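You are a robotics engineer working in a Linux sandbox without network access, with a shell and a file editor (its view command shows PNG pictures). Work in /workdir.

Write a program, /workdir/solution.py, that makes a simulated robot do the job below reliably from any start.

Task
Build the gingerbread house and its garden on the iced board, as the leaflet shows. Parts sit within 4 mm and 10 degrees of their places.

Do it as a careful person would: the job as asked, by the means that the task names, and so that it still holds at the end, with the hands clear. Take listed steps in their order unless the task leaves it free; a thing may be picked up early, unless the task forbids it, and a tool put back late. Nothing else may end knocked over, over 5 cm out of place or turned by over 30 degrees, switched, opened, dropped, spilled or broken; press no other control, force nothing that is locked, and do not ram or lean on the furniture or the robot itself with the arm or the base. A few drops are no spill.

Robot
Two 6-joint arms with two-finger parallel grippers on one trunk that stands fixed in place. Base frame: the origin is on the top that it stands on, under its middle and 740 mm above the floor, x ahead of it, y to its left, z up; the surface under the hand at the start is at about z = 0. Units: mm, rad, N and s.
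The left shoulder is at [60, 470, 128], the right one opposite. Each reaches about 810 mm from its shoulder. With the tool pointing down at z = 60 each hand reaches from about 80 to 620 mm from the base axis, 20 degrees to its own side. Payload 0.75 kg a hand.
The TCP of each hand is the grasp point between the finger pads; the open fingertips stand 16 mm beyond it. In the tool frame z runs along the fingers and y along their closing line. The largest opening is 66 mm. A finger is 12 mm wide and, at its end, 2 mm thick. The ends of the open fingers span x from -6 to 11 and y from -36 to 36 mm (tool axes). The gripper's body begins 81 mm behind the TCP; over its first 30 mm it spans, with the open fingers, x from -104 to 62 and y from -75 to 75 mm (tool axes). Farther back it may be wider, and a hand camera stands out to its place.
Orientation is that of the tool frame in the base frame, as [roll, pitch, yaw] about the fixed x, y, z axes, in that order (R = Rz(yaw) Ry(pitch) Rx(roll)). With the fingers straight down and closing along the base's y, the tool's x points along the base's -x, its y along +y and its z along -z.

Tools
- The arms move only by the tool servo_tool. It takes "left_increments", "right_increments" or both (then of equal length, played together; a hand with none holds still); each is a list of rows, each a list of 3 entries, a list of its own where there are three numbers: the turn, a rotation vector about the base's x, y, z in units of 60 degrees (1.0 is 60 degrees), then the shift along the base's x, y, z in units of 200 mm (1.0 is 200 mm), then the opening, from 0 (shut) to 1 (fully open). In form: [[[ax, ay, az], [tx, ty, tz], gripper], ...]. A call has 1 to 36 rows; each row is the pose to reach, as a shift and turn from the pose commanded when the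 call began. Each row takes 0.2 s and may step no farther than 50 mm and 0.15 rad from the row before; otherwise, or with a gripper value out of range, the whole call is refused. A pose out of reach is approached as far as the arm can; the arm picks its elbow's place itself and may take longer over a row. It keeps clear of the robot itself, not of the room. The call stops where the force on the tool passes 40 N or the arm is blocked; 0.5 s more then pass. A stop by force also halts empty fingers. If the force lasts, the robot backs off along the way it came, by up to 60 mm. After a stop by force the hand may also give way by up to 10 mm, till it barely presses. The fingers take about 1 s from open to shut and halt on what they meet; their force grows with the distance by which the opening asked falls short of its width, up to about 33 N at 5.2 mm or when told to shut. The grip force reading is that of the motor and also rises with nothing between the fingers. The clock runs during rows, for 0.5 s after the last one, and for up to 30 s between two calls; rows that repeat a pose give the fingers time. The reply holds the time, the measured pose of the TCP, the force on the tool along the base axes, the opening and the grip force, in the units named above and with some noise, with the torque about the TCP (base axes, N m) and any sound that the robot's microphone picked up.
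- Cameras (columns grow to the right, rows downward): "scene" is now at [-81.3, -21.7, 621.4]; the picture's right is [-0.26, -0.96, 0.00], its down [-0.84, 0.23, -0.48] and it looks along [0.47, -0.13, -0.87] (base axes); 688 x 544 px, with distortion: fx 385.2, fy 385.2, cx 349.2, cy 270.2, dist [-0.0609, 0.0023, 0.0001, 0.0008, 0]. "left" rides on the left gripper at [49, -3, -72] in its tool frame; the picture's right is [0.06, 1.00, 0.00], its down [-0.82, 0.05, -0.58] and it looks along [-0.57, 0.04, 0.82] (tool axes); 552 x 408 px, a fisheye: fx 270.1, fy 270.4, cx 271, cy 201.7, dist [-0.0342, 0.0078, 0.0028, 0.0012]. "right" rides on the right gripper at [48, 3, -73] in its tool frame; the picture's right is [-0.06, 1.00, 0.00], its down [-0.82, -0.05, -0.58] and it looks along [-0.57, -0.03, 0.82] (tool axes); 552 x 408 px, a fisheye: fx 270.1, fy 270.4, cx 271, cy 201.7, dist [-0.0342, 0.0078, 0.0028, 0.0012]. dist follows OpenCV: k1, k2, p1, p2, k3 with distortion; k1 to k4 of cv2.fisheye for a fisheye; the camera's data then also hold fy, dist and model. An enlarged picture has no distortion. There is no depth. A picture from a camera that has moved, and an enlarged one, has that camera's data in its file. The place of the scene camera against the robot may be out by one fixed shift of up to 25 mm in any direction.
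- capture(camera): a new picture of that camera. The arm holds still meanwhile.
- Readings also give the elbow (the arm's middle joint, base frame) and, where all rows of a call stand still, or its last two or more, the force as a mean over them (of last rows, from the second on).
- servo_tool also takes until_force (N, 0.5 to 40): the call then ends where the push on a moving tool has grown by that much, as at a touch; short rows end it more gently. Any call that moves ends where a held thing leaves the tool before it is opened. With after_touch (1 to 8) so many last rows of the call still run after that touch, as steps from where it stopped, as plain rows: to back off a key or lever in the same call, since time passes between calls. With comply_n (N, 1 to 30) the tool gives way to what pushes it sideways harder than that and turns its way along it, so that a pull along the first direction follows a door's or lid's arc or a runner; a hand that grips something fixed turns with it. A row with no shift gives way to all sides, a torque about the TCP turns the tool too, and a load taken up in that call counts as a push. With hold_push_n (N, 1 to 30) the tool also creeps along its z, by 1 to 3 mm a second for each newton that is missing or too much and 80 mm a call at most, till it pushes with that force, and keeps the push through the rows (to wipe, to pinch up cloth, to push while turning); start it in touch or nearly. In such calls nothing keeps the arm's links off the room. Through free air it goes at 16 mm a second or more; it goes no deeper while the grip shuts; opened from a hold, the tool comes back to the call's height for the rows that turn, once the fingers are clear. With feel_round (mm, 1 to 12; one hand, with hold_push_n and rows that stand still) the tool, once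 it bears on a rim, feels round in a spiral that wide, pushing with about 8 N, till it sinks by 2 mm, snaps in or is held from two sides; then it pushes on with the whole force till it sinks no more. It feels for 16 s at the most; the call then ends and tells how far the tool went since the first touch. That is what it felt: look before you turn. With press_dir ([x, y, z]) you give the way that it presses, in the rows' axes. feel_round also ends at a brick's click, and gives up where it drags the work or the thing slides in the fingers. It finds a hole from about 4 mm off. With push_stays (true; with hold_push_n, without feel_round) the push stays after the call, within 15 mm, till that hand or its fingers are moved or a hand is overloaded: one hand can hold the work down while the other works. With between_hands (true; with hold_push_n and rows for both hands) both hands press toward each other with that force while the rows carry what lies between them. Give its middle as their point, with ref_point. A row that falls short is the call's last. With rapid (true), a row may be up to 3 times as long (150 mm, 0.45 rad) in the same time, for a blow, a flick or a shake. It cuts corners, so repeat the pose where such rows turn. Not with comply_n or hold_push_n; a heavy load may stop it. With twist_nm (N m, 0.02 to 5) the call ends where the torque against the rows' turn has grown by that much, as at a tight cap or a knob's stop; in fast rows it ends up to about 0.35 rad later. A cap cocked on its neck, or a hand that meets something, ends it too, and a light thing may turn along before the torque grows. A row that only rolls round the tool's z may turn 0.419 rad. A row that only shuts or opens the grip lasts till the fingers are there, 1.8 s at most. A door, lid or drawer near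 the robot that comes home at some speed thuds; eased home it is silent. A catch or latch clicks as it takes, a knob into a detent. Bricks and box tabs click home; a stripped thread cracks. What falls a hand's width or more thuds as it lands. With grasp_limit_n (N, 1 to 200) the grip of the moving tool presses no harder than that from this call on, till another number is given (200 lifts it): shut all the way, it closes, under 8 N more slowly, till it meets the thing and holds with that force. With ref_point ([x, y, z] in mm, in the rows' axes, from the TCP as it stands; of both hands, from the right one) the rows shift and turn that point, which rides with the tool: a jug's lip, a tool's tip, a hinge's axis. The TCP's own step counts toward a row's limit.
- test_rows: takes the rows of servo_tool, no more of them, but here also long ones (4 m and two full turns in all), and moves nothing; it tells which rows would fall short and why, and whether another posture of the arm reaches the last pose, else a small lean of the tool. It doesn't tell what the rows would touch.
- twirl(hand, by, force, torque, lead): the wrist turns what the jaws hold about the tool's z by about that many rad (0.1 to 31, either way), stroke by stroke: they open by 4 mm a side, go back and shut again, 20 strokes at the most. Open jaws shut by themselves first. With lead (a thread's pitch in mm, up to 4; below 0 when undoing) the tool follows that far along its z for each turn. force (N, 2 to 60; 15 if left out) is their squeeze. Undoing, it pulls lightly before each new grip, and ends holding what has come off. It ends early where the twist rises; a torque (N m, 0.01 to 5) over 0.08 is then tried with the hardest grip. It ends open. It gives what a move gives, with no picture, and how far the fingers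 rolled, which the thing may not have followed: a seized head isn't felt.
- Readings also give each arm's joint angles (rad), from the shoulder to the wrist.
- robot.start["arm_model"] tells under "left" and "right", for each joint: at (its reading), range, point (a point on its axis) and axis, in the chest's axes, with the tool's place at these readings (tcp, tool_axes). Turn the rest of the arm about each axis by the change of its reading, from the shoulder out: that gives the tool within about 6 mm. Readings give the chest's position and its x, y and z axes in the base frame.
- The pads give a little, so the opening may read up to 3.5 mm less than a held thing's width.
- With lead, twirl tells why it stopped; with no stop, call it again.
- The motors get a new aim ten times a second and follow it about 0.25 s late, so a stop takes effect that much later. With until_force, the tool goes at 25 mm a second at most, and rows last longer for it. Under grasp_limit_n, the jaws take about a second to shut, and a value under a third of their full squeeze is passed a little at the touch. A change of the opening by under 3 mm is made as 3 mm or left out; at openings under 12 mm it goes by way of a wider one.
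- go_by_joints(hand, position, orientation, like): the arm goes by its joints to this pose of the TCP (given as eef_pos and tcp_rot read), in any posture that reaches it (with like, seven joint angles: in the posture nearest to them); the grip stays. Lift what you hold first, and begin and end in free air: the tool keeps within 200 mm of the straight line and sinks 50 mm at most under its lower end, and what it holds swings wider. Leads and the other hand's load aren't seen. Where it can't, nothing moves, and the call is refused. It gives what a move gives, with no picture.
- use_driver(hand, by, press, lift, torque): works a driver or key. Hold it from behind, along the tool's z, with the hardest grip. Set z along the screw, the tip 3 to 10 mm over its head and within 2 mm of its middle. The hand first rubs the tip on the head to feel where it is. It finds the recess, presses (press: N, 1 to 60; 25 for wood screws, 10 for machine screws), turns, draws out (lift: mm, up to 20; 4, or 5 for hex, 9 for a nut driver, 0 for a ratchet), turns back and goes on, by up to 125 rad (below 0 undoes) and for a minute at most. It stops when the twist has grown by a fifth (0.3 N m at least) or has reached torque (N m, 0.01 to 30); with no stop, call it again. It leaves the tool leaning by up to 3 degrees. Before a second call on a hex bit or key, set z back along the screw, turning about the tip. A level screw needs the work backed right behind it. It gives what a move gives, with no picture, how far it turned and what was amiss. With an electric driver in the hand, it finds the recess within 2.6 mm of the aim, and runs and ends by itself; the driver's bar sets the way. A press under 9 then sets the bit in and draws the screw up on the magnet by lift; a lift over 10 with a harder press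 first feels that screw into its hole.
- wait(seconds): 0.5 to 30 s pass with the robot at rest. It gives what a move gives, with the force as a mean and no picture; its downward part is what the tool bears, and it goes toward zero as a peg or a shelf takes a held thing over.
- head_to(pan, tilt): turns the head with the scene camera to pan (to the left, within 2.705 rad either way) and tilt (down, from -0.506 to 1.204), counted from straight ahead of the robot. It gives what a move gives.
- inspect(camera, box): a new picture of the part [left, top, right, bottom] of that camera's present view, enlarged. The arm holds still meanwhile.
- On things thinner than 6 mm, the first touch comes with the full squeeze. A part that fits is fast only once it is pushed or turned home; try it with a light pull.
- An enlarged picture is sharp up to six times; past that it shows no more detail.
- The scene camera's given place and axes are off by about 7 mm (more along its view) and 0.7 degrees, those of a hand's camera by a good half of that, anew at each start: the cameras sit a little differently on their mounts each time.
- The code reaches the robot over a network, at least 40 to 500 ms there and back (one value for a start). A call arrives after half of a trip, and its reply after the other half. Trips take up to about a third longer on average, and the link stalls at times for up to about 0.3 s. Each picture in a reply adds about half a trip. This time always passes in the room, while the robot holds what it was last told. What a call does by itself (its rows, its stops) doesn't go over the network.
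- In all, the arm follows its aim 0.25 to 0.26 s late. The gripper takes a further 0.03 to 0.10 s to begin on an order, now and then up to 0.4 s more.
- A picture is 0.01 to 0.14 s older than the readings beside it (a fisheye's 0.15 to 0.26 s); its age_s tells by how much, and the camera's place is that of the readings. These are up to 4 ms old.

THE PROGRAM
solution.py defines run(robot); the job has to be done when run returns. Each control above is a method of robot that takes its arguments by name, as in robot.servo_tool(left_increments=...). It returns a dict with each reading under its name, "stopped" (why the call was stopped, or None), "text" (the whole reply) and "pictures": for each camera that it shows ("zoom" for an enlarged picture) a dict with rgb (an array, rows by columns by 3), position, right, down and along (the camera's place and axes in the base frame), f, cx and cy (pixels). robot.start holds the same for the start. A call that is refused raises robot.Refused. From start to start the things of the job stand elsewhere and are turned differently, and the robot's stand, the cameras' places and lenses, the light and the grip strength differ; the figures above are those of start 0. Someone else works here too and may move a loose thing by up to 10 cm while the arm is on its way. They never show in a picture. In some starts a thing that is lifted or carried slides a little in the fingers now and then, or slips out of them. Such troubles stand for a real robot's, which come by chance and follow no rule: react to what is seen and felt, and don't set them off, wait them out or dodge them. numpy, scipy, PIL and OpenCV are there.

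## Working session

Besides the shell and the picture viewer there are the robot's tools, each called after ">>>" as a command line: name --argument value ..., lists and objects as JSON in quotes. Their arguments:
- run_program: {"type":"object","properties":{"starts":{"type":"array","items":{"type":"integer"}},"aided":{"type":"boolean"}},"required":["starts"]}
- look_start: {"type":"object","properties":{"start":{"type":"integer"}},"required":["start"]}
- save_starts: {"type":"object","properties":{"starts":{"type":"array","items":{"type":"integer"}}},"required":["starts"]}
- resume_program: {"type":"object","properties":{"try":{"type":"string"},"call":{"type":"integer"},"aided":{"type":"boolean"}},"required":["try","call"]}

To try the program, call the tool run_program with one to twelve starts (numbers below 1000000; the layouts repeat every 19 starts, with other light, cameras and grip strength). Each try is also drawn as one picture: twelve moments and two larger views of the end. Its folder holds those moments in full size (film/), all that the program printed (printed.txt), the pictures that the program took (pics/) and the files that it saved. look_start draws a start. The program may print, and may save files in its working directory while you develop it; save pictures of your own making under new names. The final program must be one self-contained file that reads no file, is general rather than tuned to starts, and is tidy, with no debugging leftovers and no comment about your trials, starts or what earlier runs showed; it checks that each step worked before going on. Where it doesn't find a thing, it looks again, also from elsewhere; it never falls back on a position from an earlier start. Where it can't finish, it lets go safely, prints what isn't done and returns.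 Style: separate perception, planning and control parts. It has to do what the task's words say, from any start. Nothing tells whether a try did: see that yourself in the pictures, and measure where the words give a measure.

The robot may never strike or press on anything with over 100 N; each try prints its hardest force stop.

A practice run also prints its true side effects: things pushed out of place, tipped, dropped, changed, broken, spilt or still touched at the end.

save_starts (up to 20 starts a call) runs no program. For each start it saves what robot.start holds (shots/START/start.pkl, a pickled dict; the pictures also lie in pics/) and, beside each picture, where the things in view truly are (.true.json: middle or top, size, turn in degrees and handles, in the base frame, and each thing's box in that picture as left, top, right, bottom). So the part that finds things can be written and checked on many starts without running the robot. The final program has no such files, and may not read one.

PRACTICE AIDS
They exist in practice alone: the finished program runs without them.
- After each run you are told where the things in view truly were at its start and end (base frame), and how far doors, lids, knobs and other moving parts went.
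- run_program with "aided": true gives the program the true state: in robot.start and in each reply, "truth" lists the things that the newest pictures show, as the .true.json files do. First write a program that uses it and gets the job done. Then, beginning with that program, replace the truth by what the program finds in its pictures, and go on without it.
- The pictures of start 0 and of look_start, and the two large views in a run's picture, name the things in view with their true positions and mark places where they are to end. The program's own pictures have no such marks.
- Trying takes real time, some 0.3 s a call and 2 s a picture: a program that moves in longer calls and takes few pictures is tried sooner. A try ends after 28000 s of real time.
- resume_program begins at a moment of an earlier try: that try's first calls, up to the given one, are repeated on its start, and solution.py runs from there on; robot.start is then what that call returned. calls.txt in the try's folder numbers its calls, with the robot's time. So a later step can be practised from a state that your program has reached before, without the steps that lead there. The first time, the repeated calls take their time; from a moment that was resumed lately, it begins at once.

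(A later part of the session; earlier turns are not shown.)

```bash
cd /workdir; cat src/35_search.py
```

```text
# ======================================================================================================================
# Perception: searching pictures for things
# ======================================================================================================================

WORK_AREA = np.array([[-40.0, -690.0], [740.0, 690.0]])
RACK_LOADS = {"house rack": ("wall", "wall", "door gable", "window gable"),
              "garden rack": ("fence", "fence", "man", "tree", "tree")}
BISCUITS = {name for names in RACK_LOADS.values() for name in names}
LOOSE_PARTS = ("roof", "roof", "chimney", "snowman", *("red gumdrop", "yellow gumdrop", "green gumdrop") * 2)


class Thing(Frame):
    """A named shape. It is lost while its pose isn't known."""

    def __init__(self, name, pose=np.eye(4), parent=None, lost=False):
        super().__init__(pose, None, SHAPES[name], parent)
        self.name, self.lost, self.showing = name, lost, None

    @property
    def centre(self):
        return apply(self.world, self.shape.centre)

    @property
    def points(self):
        return apply(self.world, self.shape.points)

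    def doubt_place(self, shifts, turns):
        """Set the doubt from standard deviations along and about the world's axes, at the thing's centre."""
        carry = carry_twist(shift(*-self.centre) @ self.world)
        self.doubt = carry @ spread(shifts, turns) @ carry.T

    def doubt_rest(self, size):
        """Set the doubt of a thing at rest whose place is unsure by about this many mm and degrees."""
        upright = self.world[2, 2] > 0.98
        if upright and self.name in BISCUITS:
            self.doubt = spread((size, size, 0.3), (size, 0.3, size))
        elif upright and self.parent is None:
            self.doubt_place((size, size, 0.2), (0.1, 0.1, size))
        else:
            self.doubt_place((size, size, size / 2), size)


def surroundings(points, margin):
    """The corners of a box round the points that is wider by the margin."""
    return box(*zip(points.min(0) - (margin, margin, 0), points.max(0) + (margin, margin, margin / 2)), WHITE)[0]


def is_round(name):
    return name == "snowman" or name.endswith("gumdrop")


def grounded(name, attitude):
    """The pose of a thing in this attitude on the top, with its centre over the origin."""
    shape = SHAPES[name]
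    return shift(*-apply(attitude, shape.centre)[:2], -apply(attitude, shape.points)[:, 2].min().round()) @ attitude


def fallen_attitudes(name):
    """The ways in which a part comes to rest other than standing."""
    if name in BISCUITS or name == "snowman":
        return [turn(x=np.pi / 2)]
    if name == "roof":
        return [turn(y=np.pi - 0.38), turn(x=np.pi - 0.26)]
    return [turn(x=np.pi / 2), turn(x=np.pi)] + [turn(y=np.pi / 2)] * (name == "chimney")


def resting_poses(name, step, fallen):
    """The different poses of a thing over the origin, with its yaw in steps."""
    poses = []
    for attitude in fallen_attitudes(name) if fallen else [np.eye(4)]:
        span = 2 * np.pi
        if abs(attitude[2, 2]) > 0.999 and name not in ("board", *RACK_LOADS):
            span = step if is_round(name) else np.pi
        poses += [turn(z=yaw) @ grounded(name, attitude) for yaw in np.arange(0, span - step / 2, step)]
    return poses


def pixel_grid(xs, ys):
    return np.stack(np.meshgrid(xs, ys), -1).astype(float)


def widen(mask, pixels):
    disc = cv2.getStructuringElement(cv2.MORPH_ELLIPSE, (2 * pixels + 1,) * 2)
    return cv2.dilate(mask.astype(np.uint8), disc) > 0


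def in_work_area(places, margin=0):
    return ((places[..., :2] > WORK_AREA[0] + margin) & (places[..., :2] < WORK_AREA[1] - margin)).all(-1)


def known_colours(view, bodies):
    """The colour that the known things give to each pixel, worked out on every other one."""
    grid = pixel_grid(*(np.arange(0.5, size + 0.5, 2) for size in view.size))
    colours = first_hits(view, grid.reshape(-1, 2), bodies)[1].reshape(grid.shape[:2])
    return colours.repeat(2, 0).repeat(2, 1)[:view.size[1], :view.size[0]]


def lightness(view):
    """How much brighter each pixel is than the bare top would be there, as a logarithm."""
    grid, light = pixel_grid(*(np.arange(size) for size in view.size)), view.looks[..., 3]
    across, down = np.moveaxis(grid / view.size - 0.5, -1, 0)
    terms = np.stack([np.ones_like(down), across, down, across ** 2, across * down, down ** 2], -1)
    pale = view.likeness(MARBLE) > 0.9
    top = pale & in_work_area(view.on_level(grid, 0), 60)
    top = top if top.mean() > 0.1 else pale | (pale.mean() < 0.1)
    level = np.median(light[top])
    for slack in (0.4, 0.25, 0.15):
        sure = top & (np.abs(light - level) < slack)
        known = terms[sure][::7]
        level = terms @ np.linalg.solve(known.T @ known + np.diag([1e-3] + [5] * 5), known.T @ light[sure][::7])
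    return (light - level).astype(np.float32)


def agreement(view, thing, bodies):
    """How well the view's colours agree, from 0 to 1, where a thing should show; None if too little of it would."""
    pixels = view.project(thing.points)[0]
    pixels = pixel_grid(*np.linspace(pixels.min(0), pixels.max(0), 24).T).reshape(-1, 2)
    depths, colours = first_hits(view, pixels, [thing])
    coloured = (colours != MARBLE) & (colours != WHITE)
    shows = coloured & view.holds(pixels) & (depths <= first_hits(view, pixels, bodies)[0])
    if shows.sum() <= 0.3 * coloured.sum():
        return None
    seen, drawn = pick_up(view.looks, pixels[shows, None])[:, 0, :3], LOOKS[colours[shows]]
    return 2 * (seen * drawn).sum() / (seen ** 2 + drawn ** 2).sum()


class Novelty:
    """What a view shows beyond the known things, as looks in which the bare top is zero and white is below it."""

    LOOKS = LOOKS.copy()
    LOOKS[[WHITE, BLUE], 2] = -0.3, -0.17

    def __init__(self, view, bodies):
        self.view, self.bodies, known = view, bodies, known_colours(view, bodies)
        near_known, light = widen(known != MARBLE, 3), lightness(view)
        self.looks = view.looks[..., :3].copy()
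        self.looks[..., 2] -= np.clip(1.3 * light - 0.08, 0, 0.3) * view.likeness(WHITE) * ~near_known
        busy = cv2.morphologyEx(light, cv2.MORPH_GRADIENT, np.ones((5, 5))) > 0.3
        odd = ~widen(~busy, 1) | (np.linalg.norm(self.looks, axis=2) > 0.17)
        self.cluttered = ~widen(~widen(~widen(~(odd & ~near_known), 1), 4), 3)
        for colour in np.unique(known[known != MARBLE]):
            near, look = widen(known == colour, 3), self.LOOKS[colour]
            share = np.clip(self.looks[near] @ look / (look @ look), 0, 1.45)
            misses = np.linalg.norm(self.looks[near] - share[:, None] * look, axis=1)
            self.looks[near] *= (misses > 0.1 + 0.15 * share * np.linalg.norm(look))[:, None]

    def seeds(self, shape):
        """Places in the work area, not hemmed in by clutter, where the shape's colours gather at about its size."""
        blobs = np.max([np.maximum(1 - np.linalg.norm(self.looks - look, axis=2) / np.linalg.norm(look), 0)
                        for look in self.LOOKS[np.unique(shape.colours[:shape.bulk])]], axis=0)
        middle = self.view.on_level(self.view.size / 2, 0)
        size = min(0.45 * shape.radius * self.view.f / self.view.project(middle)[1], 50)
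        peaks = cv2.GaussianBlur(blobs, (0, 0), 0.7 * size) - 0.7 * cv2.GaussianBlur(blobs, (0, 0), 2 * size)
        rows, columns = np.nonzero((peaks == cv2.dilate(peaks, np.ones((2 * int(size) + 3,) * 2))) & (peaks > 0.02))
        places = self.view.on_level(np.c_[columns, rows][np.argsort(-peaks[rows, columns])], shape.centre[2])
        angles = np.arange(16) * np.pi / 8
        ring = (shape.radius + 22) * np.c_[np.cos(angles), np.sin(angles), 0 * angles]
        return [place[:2] for place in places if in_work_area(place, 30)
                and (shape.radius > 75 or self.is_cluttered(place * (1, 1, 0) + ring).mean() < 0.6)]

    def match(self, group, place, poses):
        """Of the given poses of the group's first thing, shifted to near a place, the best one and its score up to 1."""
        view, thing, half, reach = self.view, group[0], 24, 11
        thing.pose = shift(*place) @ poses[0]
        points = np.concatenate([body.points for body in group])
        centre = np.r_[place, points[:, 2].max() / 2]
        middle, depth = view.project(centre)
        cell = 1.2 * np.linalg.norm(points - centre, axis=1).max() * view.f / depth / half
        grid = middle + cell * pixel_grid(*[np.arange(-half - reach, half + reach + 1)] * 2)
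        blur = np.hypot(1.2 / cell, 0.8)
        depths = first_hits(view, grid.reshape(-1, 2), self.bodies)[0].reshape(grid.shape[:2])
        shows = (depths > np.linalg.norm(centre - view.camera.world[:3, 3])) & view.holds(grid, 0)
        patch = cv2.GaussianBlur(pick_up(self.looks, grid) * shows[..., None], (0, 0), 0.8)
        shows = shows.astype(np.float32).clip(0.3, 1)
        power, pixels, best = (patch ** 2).sum(2), grid[reach:-reach, reach:-reach].reshape(-1, 2), (0, thing.pose)
        for pose in poses:
            thing.pose = shift(*place) @ pose
            colours = first_hits(view, pixels, group)[1].reshape(2 * half + 1, -1)
            drawn = cv2.GaussianBlur(self.LOOKS[colours], (0, 0), blur)
            window = widen(colours != MARBLE, 3 + int(blur)).astype(np.float32)
            shared, seen, sought = (cv2.matchTemplate(image, template, cv2.TM_CCORR) for image, template in
                                    ((patch, drawn), (power, window), (shows, (drawn ** 2).sum(2))))
            scores = 2 * shared / (seen + sought + 1e-3)
            if scores.max() > best[0]:
                offset = cell * (np.array(np.unravel_index(scores.argmax(), scores.shape)[::-1]) - reach)
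                best = scores.max(), shift(*view.on_level(middle + offset, centre[2]) - centre) @ thing.pose
        return best

    def candidates(self, group, fallen):
        """Likely places of the centre of the group's first thing, the best first."""
        shape, poses = group[0].shape, resting_poses(group[0].name, 20 * DEG, fallen)
        seeds, places = self.seeds(shape)[:max(600 // len(poses), 20) if shape.radius < 40 else 8], []
        for score, pose in sorted((self.match(group, place, poses) for place in seeds), key=lambda match: -match[0]):
            place = apply(pose, shape.centre)[:2]
            if score > 0.5 and all(np.linalg.norm(place - other) > shape.radius / 2 for other in places):
                places.append(place)
        return places

    def is_cluttered(self, points):
        columns, rows = np.clip(self.view.project(points)[0].round(), 0, self.view.size - 1).astype(int).T
        return self.cluttered[rows, columns]

    def clutter(self, places):
        """For places on the top, the greatest height that something unknown standing there could have."""
        heights, rising = np.zeros(len(places), np.float32), np.arange(len(places))
        for height in np.arange(0, 400, 5):
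            rising = rising[self.is_cluttered(np.c_[places[rising], np.full(len(rising), height)])]
            heights[rising] = height + 5
        return heights


def verdict(fit, things, view=None):
    """True if the fit found the things' outlines, False if it didn't, and None if too little of them should show."""
    met, sought = np.sum([fit.support(thing, view) for thing in things], axis=0)
    return None if sought < 20 else bool(met > 0.42 * sought)


class Scene:
    """The things of the job and where they are. The world's axes are the robot's, as the scene camera gives them."""

    def __init__(self):
        self.board = Thing("board", lost=True)
        self.things, self.grippers = [self.board], []
        floor, pitch = rack_layout()
        for name, load in RACK_LOADS.items():
            rack = Thing(name, lost=True)
            self.things += [rack] + [Thing(part, shift(0, (index - (len(load) - 1) / 2) * pitch, floor), rack, True)
                                     for index, part in enumerate(load)]
        self.things += [Thing(name, lost=True) for name in LOOSE_PARTS]

    @property
    def known(self):
        return [thing for thing in self.things if not thing.lost]

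    @property
    def bodies(self):
        return self.known + self.grippers

    def group(self, thing):
        """The thing and all that stands on it."""
        return [thing] + [other for other in self.things if other is not thing and other.rides_on(thing)]

    def lose(self, thing):
        thing.attach(None)
        for member in self.group(thing):
            member.lost, member.showing = True, None

    def confirm(self, eye, thing):
        """Look closely at a known thing and correct its pose. It is lost if it should show there and doesn't."""
        targets = [member for member in self.group(thing) if not member.lost]
        view = eye.view(surroundings(np.concatenate([target.points for target in targets]), 15))
        thing.doubt_rest(0.7 if thing.parent is self.board else 2.5)
        fit = Fit([thing], [(view, targets)], self.bodies).seek(shift(*thing.centre), (9, 9, 0, 0, 0, 10))
        seen = verdict(fit, targets)
        LOG("confirm", thing.name, seen, fit.departure() / np.repeat([1, DEG], 3), fit=fit)
        if not seen:
            fit.undo()
        if seen is False and (thing.parent is not self.board or (agreement(view, thing, self.bodies) or 1) < 0.7):
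            self.lose(thing)

    def examine(self, eye, thing, place, fallen):
        """Look closely at a place. If the lost thing is there, it is found."""
        group, bodies = self.group(thing), self.bodies
        thing.pose, reach = shift(*place), thing.shape.radius + 20
        top = max(member.points[:, 2].max() for member in group)
        view = eye.view(box(*(middle + np.multiply(SIDES, reach) for middle in place), (0, top), WHITE)[0])
        novelty, poses = Novelty(view, bodies), resting_poses(thing.name, 15 * DEG, fallen)
        pose = novelty.match(group, place, poses)[1]
        place = apply(pose, thing.shape.centre)[:2]
        poses = [turn(z=yaw * DEG) @ shift(*-place) @ pose for yaw in np.arange(-9, 10, 3)]
        (score, pose), fits = novelty.match(group, place, poses), []
        for quarter in range(4 if thing is self.board else 1):
            thing.pose = pose @ turn(z=quarter * np.pi / 2)
            loose = fallen or not eye.settled
            thing.doubt_place((8, 8, 15 if loose else 0.2), (6, 6, 8) if loose else (0.1, 0.1, 8))
            fit = Fit([thing], [(view, group)], bodies + group).scan(shift(*thing.centre), (12, 12, 0, 0, 0, 6)).refine()
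            met, sought = np.sum([fit.support(member) for member in group], axis=0)
            fits.append((met / max(sought, 1), thing.pose, verdict(fit, group), fit))
        share, thing.pose, seen, fit = max(fits, key=lambda entry: entry[0])
        LOG("examine", thing.name, place.round(), round(score, 2), round(share, 2), fit=fit)
        if seen and share > 0.6 and score + share > 1.5:
            for member in group:
                member.lost = False
        return not thing.lost

    def search(self, eye, things, fallen=False, view=None):
        """Look for those of the things that are lost in a camera's whole view."""
        view = view or eye.view()
        for name in dict.fromkeys(thing.name for thing in things):
            lost = [thing for thing in things if thing.name == name and thing.lost]
            if lost:
                for place in Novelty(view, self.bodies).candidates(self.group(lost[0]), fallen)[:len(lost) + 3]:
                    if lost and self.examine(eye, lost[0], place, fallen):
                        lost.pop(0)

    def review(self, eye, view):
        """Check that the known things are still where they were, and search for those that are lost."""
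        for thing in self.known:
            held = thing.parent is not None and thing.parent not in self.things
            share = None if thing.lost or held else agreement(view, thing, self.bodies)
            if share is not None and share < (0.65 if thing.showing is None else thing.showing - 0.05):
                LOG("agreement", thing.name, share, thing.showing)
                self.confirm(eye, thing)
            thing.showing = share
        self.search(eye, [thing for thing in self.things if thing.parent is None], view=view)

    def level(self, eye):
        """Correct the scene camera's pose so that the board, as that camera found it, lies flat on the top."""
        flat = shift(*self.board.pose[:2, 3]) @ turn(z=yaw_of(self.board.pose))
        eye.frame.pose, self.board.pose = flat @ inverse(self.board.pose) @ eye.frame.pose, flat
        eye.settled = True
```

```bash
cd /workdir; cat src/40_planning.py
```

```text
# ======================================================================================================================
# Planning: where the parts belong, how they can be held, and how the arms get there
# ======================================================================================================================

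Seat = namedtuple("Seat", "label name pose aside")
Grasps = namedtuple("Grasps", "poses widths lifts costs")
Plan = namedtuple("Plan", "cost arm grasp goal kind taker taking")

PAD = np.array([3.0, 0.0, 13.0])
FULL_OPENING, FINGER_GAP = 66.0, 4.7


def leaflet_seats():
    """The parts' places on the board in the leaflet's order. aside leads clear of a taller neighbour on the way in."""
    layout = board_layout()
    top, house = layout["top"], layout["house"]
    sides = {"left": -1, "right": 1}
    slope, eave, ridge = 40.1 * DEG, (64.2, 0, 50.6), 101.0

    def seat(label, name, x, y, pose=np.eye(4), aside=0.0):
        return Seat(f"{label} {name}".strip(), name, shift(x, y, top) @ pose, np.array([0, aside, 0]))

    def pair(name, x, y, pose=np.eye(4), aside=0.0):
        return [seat(label, name, side * x, y, turn(z=(1 - side) * np.pi / 2) @ pose, aside)
                for label, side in sides.items()]

    x, y, pitch = layout["path"]
    return [seat("", "window gable", 0, house + layout["gable"]),
            *pair("wall", layout["wall"], house, turn(z=np.pi / 2), -5),
            seat("", "door gable", 0, house - layout["gable"], aside=-5),
            *pair("roof", 0, house, shift(*eave) @ turn(y=slope) @ shift(x=-41)),
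            seat("", "chimney", 0, house, shift(z=ridge)),
            *pair("tree", *layout["tree"]),
            seat("", "snowman", *layout["snowman"]), seat("", "man", *layout["man"]),
            *(place for row, colour in enumerate(("red", "yellow", "green"))
              for place in pair(f"{colour} gumdrop", x, y - row * pitch)),
            *pair("fence", *layout["fence"])]


def symmetries(name):
    count = 24 if is_round(name) else 2
    return np.array([turn(z=2 * np.pi * index / count) for index in range(count)])


def squeeze(name):
    """A grip that holds a part without harm: sweets dent, and a roof is held by its sweet."""
    return 11 if name in BISCUITS or name == "chimney" else 6


def way_out(pose):
    """The direction in which the fingers come to a part in this pose and leave it."""
    return pose[:3, 2] if pose[2, 2] > 0.7 else UP


def gripper_cloud():
    """Points on the gripper, the side to which each moves as it opens, and the clearance that each needs."""
    sections = np.array([(16, -1.8, 8.1, 0, 1.7), (-45, -24.1, 20.1, 6.1, 28.6), (-81, -30, 30, 6.1, 30)])
    points = []
    for z in (16, 12, 7, 1, -6, -14, -23, -33, -45, -57, -69):
        left, right, inner, outer = (np.interp(-z, -sections[:, 0], sizes) for sizes in sections[:, 1:].T)
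        corners = [(left, inner), (right, inner), (left, outer), ((left + right) / 2, outer), (right, outer)]
        points += [(x, side * y, z, side) for x, y in corners for side in SIDES]
    for sizes in hand_boxes():
        steps = [np.linspace(low, high, int((high - low) / spacing) + 2) for (low, high), spacing in zip(sizes, (22, 22, 60))]
        points += [(*point, 0) for point in itertools.product(*steps)
                   if point[2] == sizes[2][1] or (point[0] in sizes[0] and point[1] in sizes[1])]
    points = np.array(points, np.float32)
    return points[:, :3], points[:, 3:] * np.float32([0, 0.5, 0]), np.minimum(2 + 0.05 * (16 - points[:, 2]), 10)


CLOUD, CLOUD_SIDES, CLOUD_NEEDS = gripper_cloud()


def gripper_points(tools, openings):
    tools = tools.astype(np.float32)
    points = CLOUD + CLOUD_SIDES * np.float32(openings)[..., None, None]
    return points @ np.swapaxes(tools[..., :3, :3], -1, -2) + tools[..., None, :3, 3]


def pinch_spots(name):
    """Where a part can be pinched: a frame whose y is the closing line, the width there, and a cost."""
    gable = [(0, 82), (18, 68), (38, 52)]
    faces = {"wall": [(0, 33), (0, 44), (22, 45)], "tree": [(0, 56), (0, 40), (6, 39), (11, 20)], "window gable": gable,
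             "man": [(0, 53), (0, 37), (15, 41)], "fence": [(0, 16.5), (8, 23), (24, 23)], "door gable": gable}
    across = turn(z=np.pi / 2)
    spots = [(shift(x, 0, z), THICKNESS, 0.015 * abs(x) + 0.1 * rank)
             for rank, spot in enumerate(faces.get(name, [])) for x, z in {spot, (-spot[0], spot[1])}]
    if name == "fence":
        spots += [(shift(z=21) @ across, 57.0, 1.2)]
    if name == "chimney":
        spots += [(shift(z=28), 23.8, 0), (shift(z=28) @ across, 33.6, 0.1)]
    height, width = {"roof": (12, 18), "snowman": (14, 25)}.get(name, (9, 17.8))
    return spots or [(shift(z=height) @ turn(z=yaw), width, 0) for yaw in np.arange(12) * np.pi / 12]


@functools.cache
def grasps_of(name):
    """The tool's poses in a part's axes at which the open gripper is clear of the part and of the icing at its foot."""
    shape, found = SHAPES[name], []
    tilts = np.arange(-60, 61, 12) if is_round(name) or name == "roof" else np.arange(-120, 121, 10)
    for (spot, width, cost), tilt, flip in itertools.product(pinch_spots(name), tilts, (0, np.pi)):
        pose = spot @ turn(y=tilt * DEG) @ TOOL_DOWN @ turn(z=flip) @ shift(*-PAD)
        if name not in BISCUITS:
            lowest = 8.0 if name == "roof" else 6.2
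            pose = shift(z=max(lowest - gripper_points(pose, width)[:10, 2].min(), 0)) @ pose
        if (shape.clearance(gripper_points(pose, width + 2 * FINGER_GAP)) > 0.5 * CLOUD_NEEDS).all():
            lifts = np.arange(30, 150, 5)
            shut = gripper_points(pose, 0)[:80] + lifts[:, None, None] * UP
            lift = lifts[(shape.clearance(shut.reshape(-1, 3)).reshape(len(lifts), -1).min(1) > 5).argmax()]
            found.append((pose, width, lift, cost))
    return Grasps(*map(np.array, zip(*found)))


@functools.cache
def skin(name):
    """Points all over a part, some 8 mm apart."""
    shape = SHAPES[name]
    axes = [np.linspace(low, high, int((high - low) / 8) + 2) for low, high in zip(shape.low, shape.high)]
    points = np.stack(np.meshgrid(*axes), -1).reshape(-1, 3)
    return points[shape.clearance(points) < 4]


def some(grasps, chosen):
    return Grasps(*(values[chosen] for values in grasps))


class Heights:
    """The height of what stands at each cell of the work area, and the greatest heights within growing radii."""

    CELL, RADII, FAR = 1.5, np.array([1, 2, 3, 4, 6, 8, 11, 14]), 21.0
    SIZE = (np.ptp(WORK_AREA, axis=0) / CELL).astype(int)
    PLACES = WORK_AREA[0] + CELL * (np.moveaxis(np.indices(SIZE), 0, -1) + 0.5)

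    def __init__(self, clutter, bodies):
        top = clutter.copy()
        for body in bodies:
            low, high = self.cells(body.points.min(0)), self.cells(body.points.max(0)) + 1
            window = slice(low[0], high[0]), slice(low[1], high[1])
            eye = np.r_[body.centre[:2], 1e5]
            rays = unit(np.c_[self.PLACES[window].reshape(-1, 2) - eye[:2], np.full(top[window].size, -eye[2])])
            depths = body.shape.cast(apply(inverse(body.world), eye), rays @ body.world[:3, :3], False)[0]
            top[window] = np.maximum(top[window], (eye[2] + depths * rays[:, 2]).reshape(top[window].shape))
        discs = (cv2.getStructuringElement(cv2.MORPH_ELLIPSE, (2 * radius + 1,) * 2) for radius in self.RADII)
        self.levels = np.stack([cv2.dilate(top, disc) for disc in discs], -1)
        self.gaps = np.float32([-np.inf, *self.CELL * self.RADII[:-1]])

    @classmethod
    def of_clutter(cls, novelty, columns):
        """The heights of unknown things. Whatever seems very tall is a leaflet, which leans back from its foot."""
        heights = novelty.clutter(cls.PLACES.reshape(-1, 2)).reshape(cls.SIZE)
        for column in columns:
            heights[np.linalg.norm(cls.PLACES - column.centre[:2], axis=2) < column.shape.high[0] + 25] = 0
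        tall = ~widen(~widen(heights > 200, 14), 14)
        return np.where(tall, 45 + 2.1 * cls.CELL * tall.cumsum(0), heights).astype(np.float32)

    def cells(self, points):
        return np.clip((points[..., :2] - WORK_AREA[0]) / self.CELL, 0, self.SIZE - 1).astype(int)

    def clearance(self, points):
        cells = self.cells(points)
        above = points[..., 2:] - self.levels[cells[..., 0], cells[..., 1]]
        return np.minimum(np.maximum(above, self.gaps).min(-1), self.FAR)


class Planner:
    """Chooses grasps, goals and paths among the things of one height map. A cost of inf means that it can't be done."""

    DETOUR, CROSSING = 2.0, 20.0

    def __init__(self, heights, arms):
        self.heights, self.arms = heights, arms

    def clearances(self, arm, joints, openings, cargo=np.zeros((0, 3))):
        """The clearances of the gripper's points, and the least of those of the forearm and of what is carried."""
        _, elbow, wrist, tool = arm.linkage.links(joints + arm.model.bend(joints))
        tool = arm.model.foot @ tool
        forearm = apply(arm.model.foot, np.linspace(wrist, elbow, 12, axis=-2)[..., :9, :]) - 32 * UP
        cargo = cargo @ np.swapaxes(tool[..., :3, :3], -1, -2) + tool[..., None, :3, 3]
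        return (self.heights.clearance(gripper_points(tool, openings)),
                self.heights.clearance(np.concatenate([forearm, cargo], -2)).min(-1))

    def leeway(self, arm, joints, openings):
        """The clearance of gripper and forearm as a multiple of what they need, up to 2."""
        hand, forearm = self.clearances(arm, joints, openings)
        return np.minimum(np.minimum((hand / CLOUD_NEEDS).min(-1), forearm / 10), 2)

    def route(self, arm, start, goal, opening, cargo):
        """The legs of a way between two sets of joint angles: up, across and down. None if there is no such way."""
        def clearance(joints):
            hand, rest = self.clearances(arm, joints, opening, cargo)
            return np.minimum(hand.min(-1), rest)

        ends = []
        for end in (start, goal):
            column = arm.linkage.raised(end, np.arange(0.0, 261, 20))
            leeway = self.leeway(arm, column, opening)
            ends.append(column[np.cumprod(leeway >= 0.7 * min(leeway[0], 1), dtype=bool)])
        best, needed = (8, None), self.CROSSING
        for up, down in sorted(itertools.product(*(range(len(column)) for column in ends)), key=sum):
            steps = int(np.abs(ends[0][up] - ends[1][down]).max() / 0.025) + 2
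            across = np.linspace(ends[0][up], ends[1][down], steps)
            if clearance(across[::4]).min() > best[0] and (least := clearance(across).min()) > best[0]:
                best = least, [ends[0][:up + 1], across[-1:], ends[1][down::-1]]
            if best[0] >= needed:
                break
        return best[1]

    def costs(self, arm, poses, grasps):
        """For each pose of a part and each grasp, the cost of holding it there and of coming and going."""
        tools = poses[:, None] @ grasps.poses
        lifted = tools.copy()
        lifted[..., :3, 3] += np.array([way_out(pose) for pose in poses])[:, None] * grasps.lifts[:, None]
        joints, lifted = arm.model.joints(tools), arm.model.joints(lifted)
        room = np.minimum(arm.linkage.room(joints), arm.linkage.room(lifted))
        tilts = np.arccos(np.clip(-tools[..., 2, 2], -1, 1))
        costs = np.full(room.shape, np.inf)
        reached = np.argwhere((room > 0.02) & (tilts < 80 * DEG) & (np.abs(joints - lifted).max(-1) < 0.6))
        for first in range(0, len(reached), 1000):
            chosen = tuple(reached[first:first + 1000].T)
            leeway = self.leeway(arm, joints[chosen], grasps.widths[chosen[1]] + 2 * FINGER_GAP)
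            costs[chosen] = np.where(leeway > 0.7, (2 - leeway) ** 2, np.inf)
        return costs + 0.5 * tilts ** 2 + np.maximum(1 - room / 0.15, 0) ** 2 + arm.aversion(joints)

    def vantage(self, arm, target):
        """The joint angles from which the hand's camera sees the target and the arm's model has the most to learn."""
        sight, tools = inverse(arm.tool.world) @ arm.eye.frame.world, []
        for tilt, heading, yaw, distance in itertools.product((0.2, 0.6), range(6), np.arange(12) / 2, (270, 340)):
            attitude = turn(z=heading) @ turn(y=tilt) @ turn(z=yaw) @ TOOL_DOWN @ turn(*to_twist(sight)[3:])
            tools.append(shift(*target) @ attitude @ shift(z=-distance) @ inverse(sight))
        tools, best = np.array(tools), (-np.inf, None)
        joints = arm.model.joints(tools[tools[:, 2, 3] > (150 if arm.model.sightings else 195)])
        joints = joints[arm.linkage.room(joints) > 0.12]
        for posture in joints[self.leeway(arm, joints, FULL_OPENING) >= 2]:
            gain = np.linalg.slogdet(arm.model.doubt(posture))[1] if arm.model.sightings else 0
            best = max(best, (gain - 0.4 * np.abs(posture - arm.joints).max(), posture), key=lambda entry: entry[0])
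        return best[1]

    def display(self, arm, eye):
        """The joint angles with which the cargo is shown to a camera, as nearly as can be along the closing line."""
        poses = self.meeting_poses(arm.cargo.name)
        tools = poses @ inverse(arm.cargo.pose)
        sight = np.einsum("ni,nij->nj", unit(tools[:, :3, 3] - eye.frame.world[:3, 3]), tools[:, :3, :3])
        costs = self.costs(arm, poses, arm.held)[:, 0] + 3 * (np.maximum(sight[:, 2], 0.5) - np.abs(sight[:, 1]))
        return arm.model.joints(tools[costs.argmin()]) if np.isfinite(costs.min()) else arm.home

    def holds(self, part):
        """For each arm, the grasps with the cost of taking the part by them where it lies."""
        grasps = grasps_of(part.name)
        return {arm: grasps._replace(costs=grasps.costs + self.costs(arm, part.world[None], grasps)[0])
                for arm in self.arms}

    def plan(self, name, holds, goal):
        """The cheapest way to the goal: straight there, or by way of the top or the other hand."""
        goals, best = goal @ symmetries(name), Plan(np.inf, *[None] * 6)
        holds = {arm: some(grasps, np.isfinite(grasps.costs)) for arm, grasps in holds.items()
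                 if np.isfinite(grasps.costs).any()}
        for arm, grasps in holds.items():
            totals = grasps.costs + self.costs(arm, goals, grasps)
            pose, grasp = np.unravel_index(totals.argmin(), totals.shape)
            if totals.min() < best.cost:
                best = Plan(totals.min(), arm, some(grasps, grasp), goals[pose], "seat", None, None)
        if best.cost < self.DETOUR + 0.5 or not holds:
            return best
        for taker in self.arms:
            takings = grasps_of(name)
            takings = takings._replace(costs=takings.costs + self.costs(taker, goals[:2], takings).min(0))
            for arm, grasps in holds.items():
                if np.isfinite(takings.costs).any() and (arm is not taker or name not in BISCUITS):
                    best = min(best, self.detour(name, arm, grasps, taker, takings), key=lambda plan: plan.cost)
        return best

    def detour(self, name, arm, grasps, taker, takings):
        grasps, takings = (some(options, np.argsort(options.costs)[:min(np.isfinite(options.costs).sum(), 100)])
                           for options in (grasps, takings))
        in_air = name in BISCUITS
        poses = self.meeting_poses(name) if in_air else self.free_poses(name)
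        if not len(poses):
            return Plan(np.inf, *[None] * 6)
        totals = ((grasps.costs + self.costs(arm, poses, grasps))[:, :, None]
                  + (takings.costs + self.costs(taker, poses, takings))[:, None] + self.DETOUR)
        if in_air:
            totals += crowding(grasps, takings)
        pose, grasp, taking = np.unravel_index(totals.argmin(), totals.shape)
        return Plan(totals.min(), arm, some(grasps, grasp), poses[pose], "hand" if in_air else "top",
                    taker, some(takings, taking))

    @staticmethod
    def meeting_poses(name):
        return np.array([shift(x, y, 220) @ turn(z=yaw) @ turn(x=lean) @ shift(*-SHAPES[name].centre)
                         for x, y in ((300, 0), (370, 0)) for yaw in np.arange(12) * np.pi / 6
                         for lean in (0, -0.8, 0.8)])

    def free_poses(self, name):
        """Poses in which a part would stand well clear of other things, between the arms."""
        places = pixel_grid(np.arange(110, 520, 30), np.arange(-240, 241, 30)).reshape(-1, 2)
        disc = pixel_grid(*[np.linspace(-1, 1, 9)] * 2).reshape(-1, 2)
        disc = (SHAPES[name].radius - 3) * disc[np.linalg.norm(disc, axis=1) <= 1]
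        cells = self.heights.cells(places[:, None] + disc)
        places = places[self.heights.levels[cells[..., 0], cells[..., 1], -2].max(1) < 1]
        places = places[np.argsort(np.linalg.norm((places - (240, 0)) * (0.6, 1), axis=1))[:24]]
        return np.array([shift(*place) @ turn(z=yaw) for place in places for yaw in np.arange(12) * np.pi / 6])


def crowding(grasps, takings):
    """For each pair of grasps on one part, the cost of the two grippers' nearness."""
    costs = np.zeros((len(grasps.poses), len(takings.poses)))
    points = gripper_points(takings.poses, takings.widths + 2 * FINGER_GAP)
    for row, (pose, width) in enumerate(zip(grasps.poses, grasps.widths)):
        local = apply(inverse(pose), points).reshape(-1, 3)
        gaps = [SHAPES["hand"].clearance(local)] + [
            SHAPES[f"finger {side}"].clearance(local - (0, side * width / 2, 0)) for side in SIDES]
        leeway = (np.min(gaps, axis=0).reshape(points.shape[:2]) / (CLOUD_NEEDS + 3)).min(1)
        costs[row] = np.where(leeway > 1, np.maximum(2 - leeway, 0) ** 2, np.inf)
    return costs
```

```bash
cd /workdir; cat src/55_eye.py src/60_control.py
```

```text
# ======================================================================================================================
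# Control: cameras
# ======================================================================================================================

def camera_pose(picture):
    pose = shift(*picture["position"])
    pose[:3, :3] = Rotation.from_matrix(np.c_[picture["right"], picture["down"], picture["along"]]).as_matrix()
    return pose


class Eye:
    """One of the robot's cameras. It is settled once its pose has been corrected from its own pictures."""

    def __init__(self, robot, name, mount=None):
        self.robot, self.name, self.mount, self.settled = robot, name, mount, False
        picture = robot.capture(camera=name)["pictures"][name]
        self.frame = Frame(camera_pose(picture))
        self.frame.attach(mount)
        self.cast, self.size = colour_cast(picture["rgb"]), np.array(picture["rgb"].shape[1::-1])
        self.matrix = np.array([[picture["f"], 0, picture["cx"]], [0, picture["fy"], picture["cy"]], [0, 0, 1]])
        self.lens = cv2.fisheye if picture["model"] == "fisheye" else cv2
        self.distortion = np.array(picture["dist"], float)

    def view(self, points=None):
        """A new picture without distortion, enlarged on the given points of the world or else of all in view."""
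        low, high = np.zeros(2), self.size
        if points is not None:
            local = apply(inverse(self.frame.world), points)
            local[:, 2] = np.maximum(local[:, 2], 0.7 * np.linalg.norm(local[:, :2], axis=1))
            pixels = self.lens.projectPoints(local[None], np.zeros(3), np.zeros(3), self.matrix, self.distortion)[0]
            low, high = (np.clip(ends, 0, self.size) for ends in (pixels.min((0, 1)), pixels.max((0, 1))))
            half = np.maximum((high - low) / 2, self.size / 12)
            middle = np.clip((high + low) / 2, half, self.size - half)
            low, high = middle - half, middle + half
        reply = self.robot.inspect(camera=self.name, box=[int(value) for value in (*low, *high)])
        return View(reply["pictures"]["zoom"], self.frame, self.cast, self.mount)


# ======================================================================================================================
# Control: arms
# ======================================================================================================================

ARM_SIDES = {"left": 1, "right": -1}
BRISK, STEADY, SLOW, GENTLE = 42.0, 32.0, 9.0, 3.0


class Setback(Exception):
    """A step didn't work. The job then takes stock and tries again."""


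class Friction:
    """How far each joint rests from its command: a band that is set by the joint's load and tuned from the readings."""

    MIDDLES = np.array([[0, 3.0, 7.2, 0.3, -0.5, 0], [0, 29.0, 0, 9.0, 6.0, 0]]) / 1000
    HALF_WIDTHS = np.array([[2.7, 8.8, 7.9, 2.3, 3.7, 3.6], [0, 16.0, 0, 0, 0, 0]]) / 1000

    def __init__(self, linkage):
        self.linkage, self.tuning = linkage, np.zeros(6)

    def lag(self, joints, ways):
        """Reading minus command after a move in these directions; a way of 0 gives the middle of the band."""
        loads = self.linkage.loads(joints)
        middle = self.MIDDLES[0] + self.MIDDLES[1] * loads + self.tuning
        return middle - ways * (self.HALF_WIDTHS[0] + self.HALF_WIDTHS[1] * np.abs(loads))

    def learn(self, ways, errors):
        self.tuning += 0.12 * np.abs(ways) * np.clip(errors, -0.01, 0.01)


class Arm:
    """One arm. Its tool frame follows the readings through the arm's model and a correction from the latest look."""

    READING_WEIGHT = np.linalg.inv(spread(0.12, 0.05))
    JOINT_WEIGHT = np.eye(6) / 0.00055 ** 2

    def __init__(self, robot, side):
        self.robot, self.side, self.sign = robot, side, ARM_SIDES[side]
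        self.model = ArmModel((60, 470 * self.sign, 128))
        self.linkage, self.friction = self.model.linkage, Friction(self.model.linkage)
        self.home = self.linkage.joints(shift(290, 480 * self.sign, 270) @ TOOL_DOWN)
        self.tool, self.correction = Frame(np.eye(4)), np.eye(4)
        self.hand = Thing("hand", parent=self.tool)
        self.fingers = [Thing(f"finger {side}", parent=self.tool) for side in SIDES]
        self.opening, self.mishaps = FULL_OPENING, []
        self.eye = self.cargo = self.grasp = None
        self.read(robot.start)
        self.anchor()

    @property
    def held(self):
        """The grasp in which the cargo now is, as a set of one."""
        return Grasps(*(np.array([value]) for value in (inverse(self.cargo.pose), *self.grasp[1:])))

    def read(self, reply):
        pose = shift(*reply[f"{self.side}_eef_pos"])
        pose[:3, :3] = Rotation.from_euler("xyz", reply[f"{self.side}_tcp_rot"]).as_matrix()
        joints = np.delete(reply[f"{self.side}_joint angles"], 2) * np.where([1, 0, 0, 1, 0, 1], -self.sign, 1)
        slopes = self.linkage.jacobian(joints)
        pull = slopes.T @ self.READING_WEIGHT @ between(self.linkage.tool(joints), pose)
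        self.joints = joints + np.linalg.solve(self.JOINT_WEIGHT + slopes.T @ self.READING_WEIGHT @ slopes, pull)
        self.width = reply[f"{self.side}_grip_width"]
        self.correct(self.correction)
        for side, finger in zip(SIDES, self.fingers):
            finger.pose = shift(y=side * self.width / 2)

    def correct(self, correction):
        self.correction, self.tool.pose = correction, self.model.tool(self.joints) @ correction

    def trust_look(self):
        """Keep the tool's pose that a fit has given, for the moves near by."""
        self.correct(inverse(self.model.tool(self.joints)) @ self.tool.pose)

    def joints_for(self, tool):
        return self.model.joints(tool @ inverse(self.correction))

    def aversion(self, joints):
        """The cost of postures near those in which something went wrong."""
        return sum(1.5 * np.exp(-((joints - mishap) ** 2).sum(-1) / 0.25 ** 2) for mishap in self.mishaps)

    def anchor(self):
        """Command the pose in which the arm rests, so that the command is known."""
        self.command = self.joints - self.friction.lag(self.joints, np.zeros(6))
        pose = self.linkage.tool(self.command)
        with contextlib.suppress(self.robot.Refused):
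            self.read(self.robot.go_by_joints(hand=self.side, position=pose[:3, 3].tolist(),
                                              orientation=Rotation.from_matrix(pose[:3, :3]).as_euler("xyz").tolist()))

    def send(self, commands, **options):
        start = self.linkage.tool(self.command)
        rows = [[(to_twist(pose @ inverse(start))[3:] / (60 * DEG)).tolist(),
                 ((pose - start)[:3, 3] / 200).tolist(), self.opening / FULL_OPENING]
                for pose in self.linkage.tool(np.array(commands))]
        reply = self.robot.servo_tool(**{f"{self.side}_increments": rows}, **options)
        self.command = commands[-1]
        self.read(reply)
        if reply["stopped"] or "out of reach" in reply["text"]:
            self.robot.wait(seconds=1.5)
            self.mishaps.append(self.joints)
            self.anchor()
            raise Setback(f"the {self.side} arm was stopped: {reply['stopped'] or 'out of reach'}")

    def steps(self, corners, pace):
        """Joint angles after the first corner and through the others, at most pace mm apart."""
        path = []
        for start, end in zip(corners, corners[1:]):
            poses = self.linkage.tool(np.linspace(start, end, 13))
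            moves = np.linalg.norm([between(*pair).reshape(2, 3) for pair in zip(poses, poses[1:])], axis=2).max(0)
            path += list(np.linspace(start, end, int(12 * max(moves * (1, 340)) / pace) + 2)[1:])
        return path

    def follow(self, legs, pace, touching=False):
        """Go through legs of joint angles, with a pause after each. The commands lead the joints by their friction."""
        path = [self.joints]
        for leg in legs:
            path += self.steps([path[-1], *leg], pace) + [leg[-1]]
        resting, ways, commands = self.joints, np.zeros(6), [self.command]
        for joints in path[1:-1]:
            moving = np.abs(joints - resting) > 0.0009
            ways = np.where(moving, np.sign(joints - resting), ways)
            slack = moving * (resting - self.friction.lag(resting, ways) - commands[-1])
            if np.abs(slack).max() > 0.008:
                commands.append(commands[-1] + 0.8 * slack)
            resting = np.where(moving, joints, resting)
            commands.append(np.where(ways, resting - self.friction.lag(joints, ways), commands[-1]))
        commands = self.steps(commands, 48)
        for first in range(0, len(commands), 36):
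            self.send(commands[first:first + 36])
        LOG("move", self.side, path[0], commands[0], path[-1], ways, self.command, self.joints, touching)
        if not touching:
            self.friction.learn(ways, self.joints - resting)

    def glide(self, tools, pace, touching=False):
        """Go in straight lines through these poses of the tool, as far as the joints' limits allow."""
        legs = []
        for start, end in zip([self.tool.pose, *tools], tools):
            count = int(np.linalg.norm((end - start)[:3, 3]) / pace) + 2
            legs.append(self.joints_for(np.array([blend(start, end, share) for share in np.linspace(0, 1, count)[1:]])))
        low, high = np.minimum(self.linkage.low, self.joints), np.maximum(self.linkage.high, self.joints)
        self.follow([np.clip(leg, low, high) for leg in legs], 1.5 * pace, touching)

    def miss(self, tool, frame):
        """The twist by which a frame that rides on the tool is off where it would be with the tool at this pose."""
        return between(tool @ frame, self.tool.pose @ frame)

    def settle(self, tool, frame, slack):
        """Correct the tool's pose until the frame is within the slack of its place along each of its axes."""
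        for _ in range(2):
            if (np.abs(self.miss(tool, frame)[:3]) > slack).any():
                self.glide([tool], GENTLE)
        LOG("settle", self.side, self.miss(tool, frame) / np.repeat([1, DEG], 3))

    def rest(self):
        """Come to rest, as a hand camera's picture is older than the readings."""
        self.read(self.robot.wait(seconds=0.5))

    def open(self, opening):
        self.opening = min(opening, FULL_OPENING)
        self.send([self.command])

    def shut(self, force):
        self.opening = 0
        self.send([self.command], grasp_limit_n=force)
```

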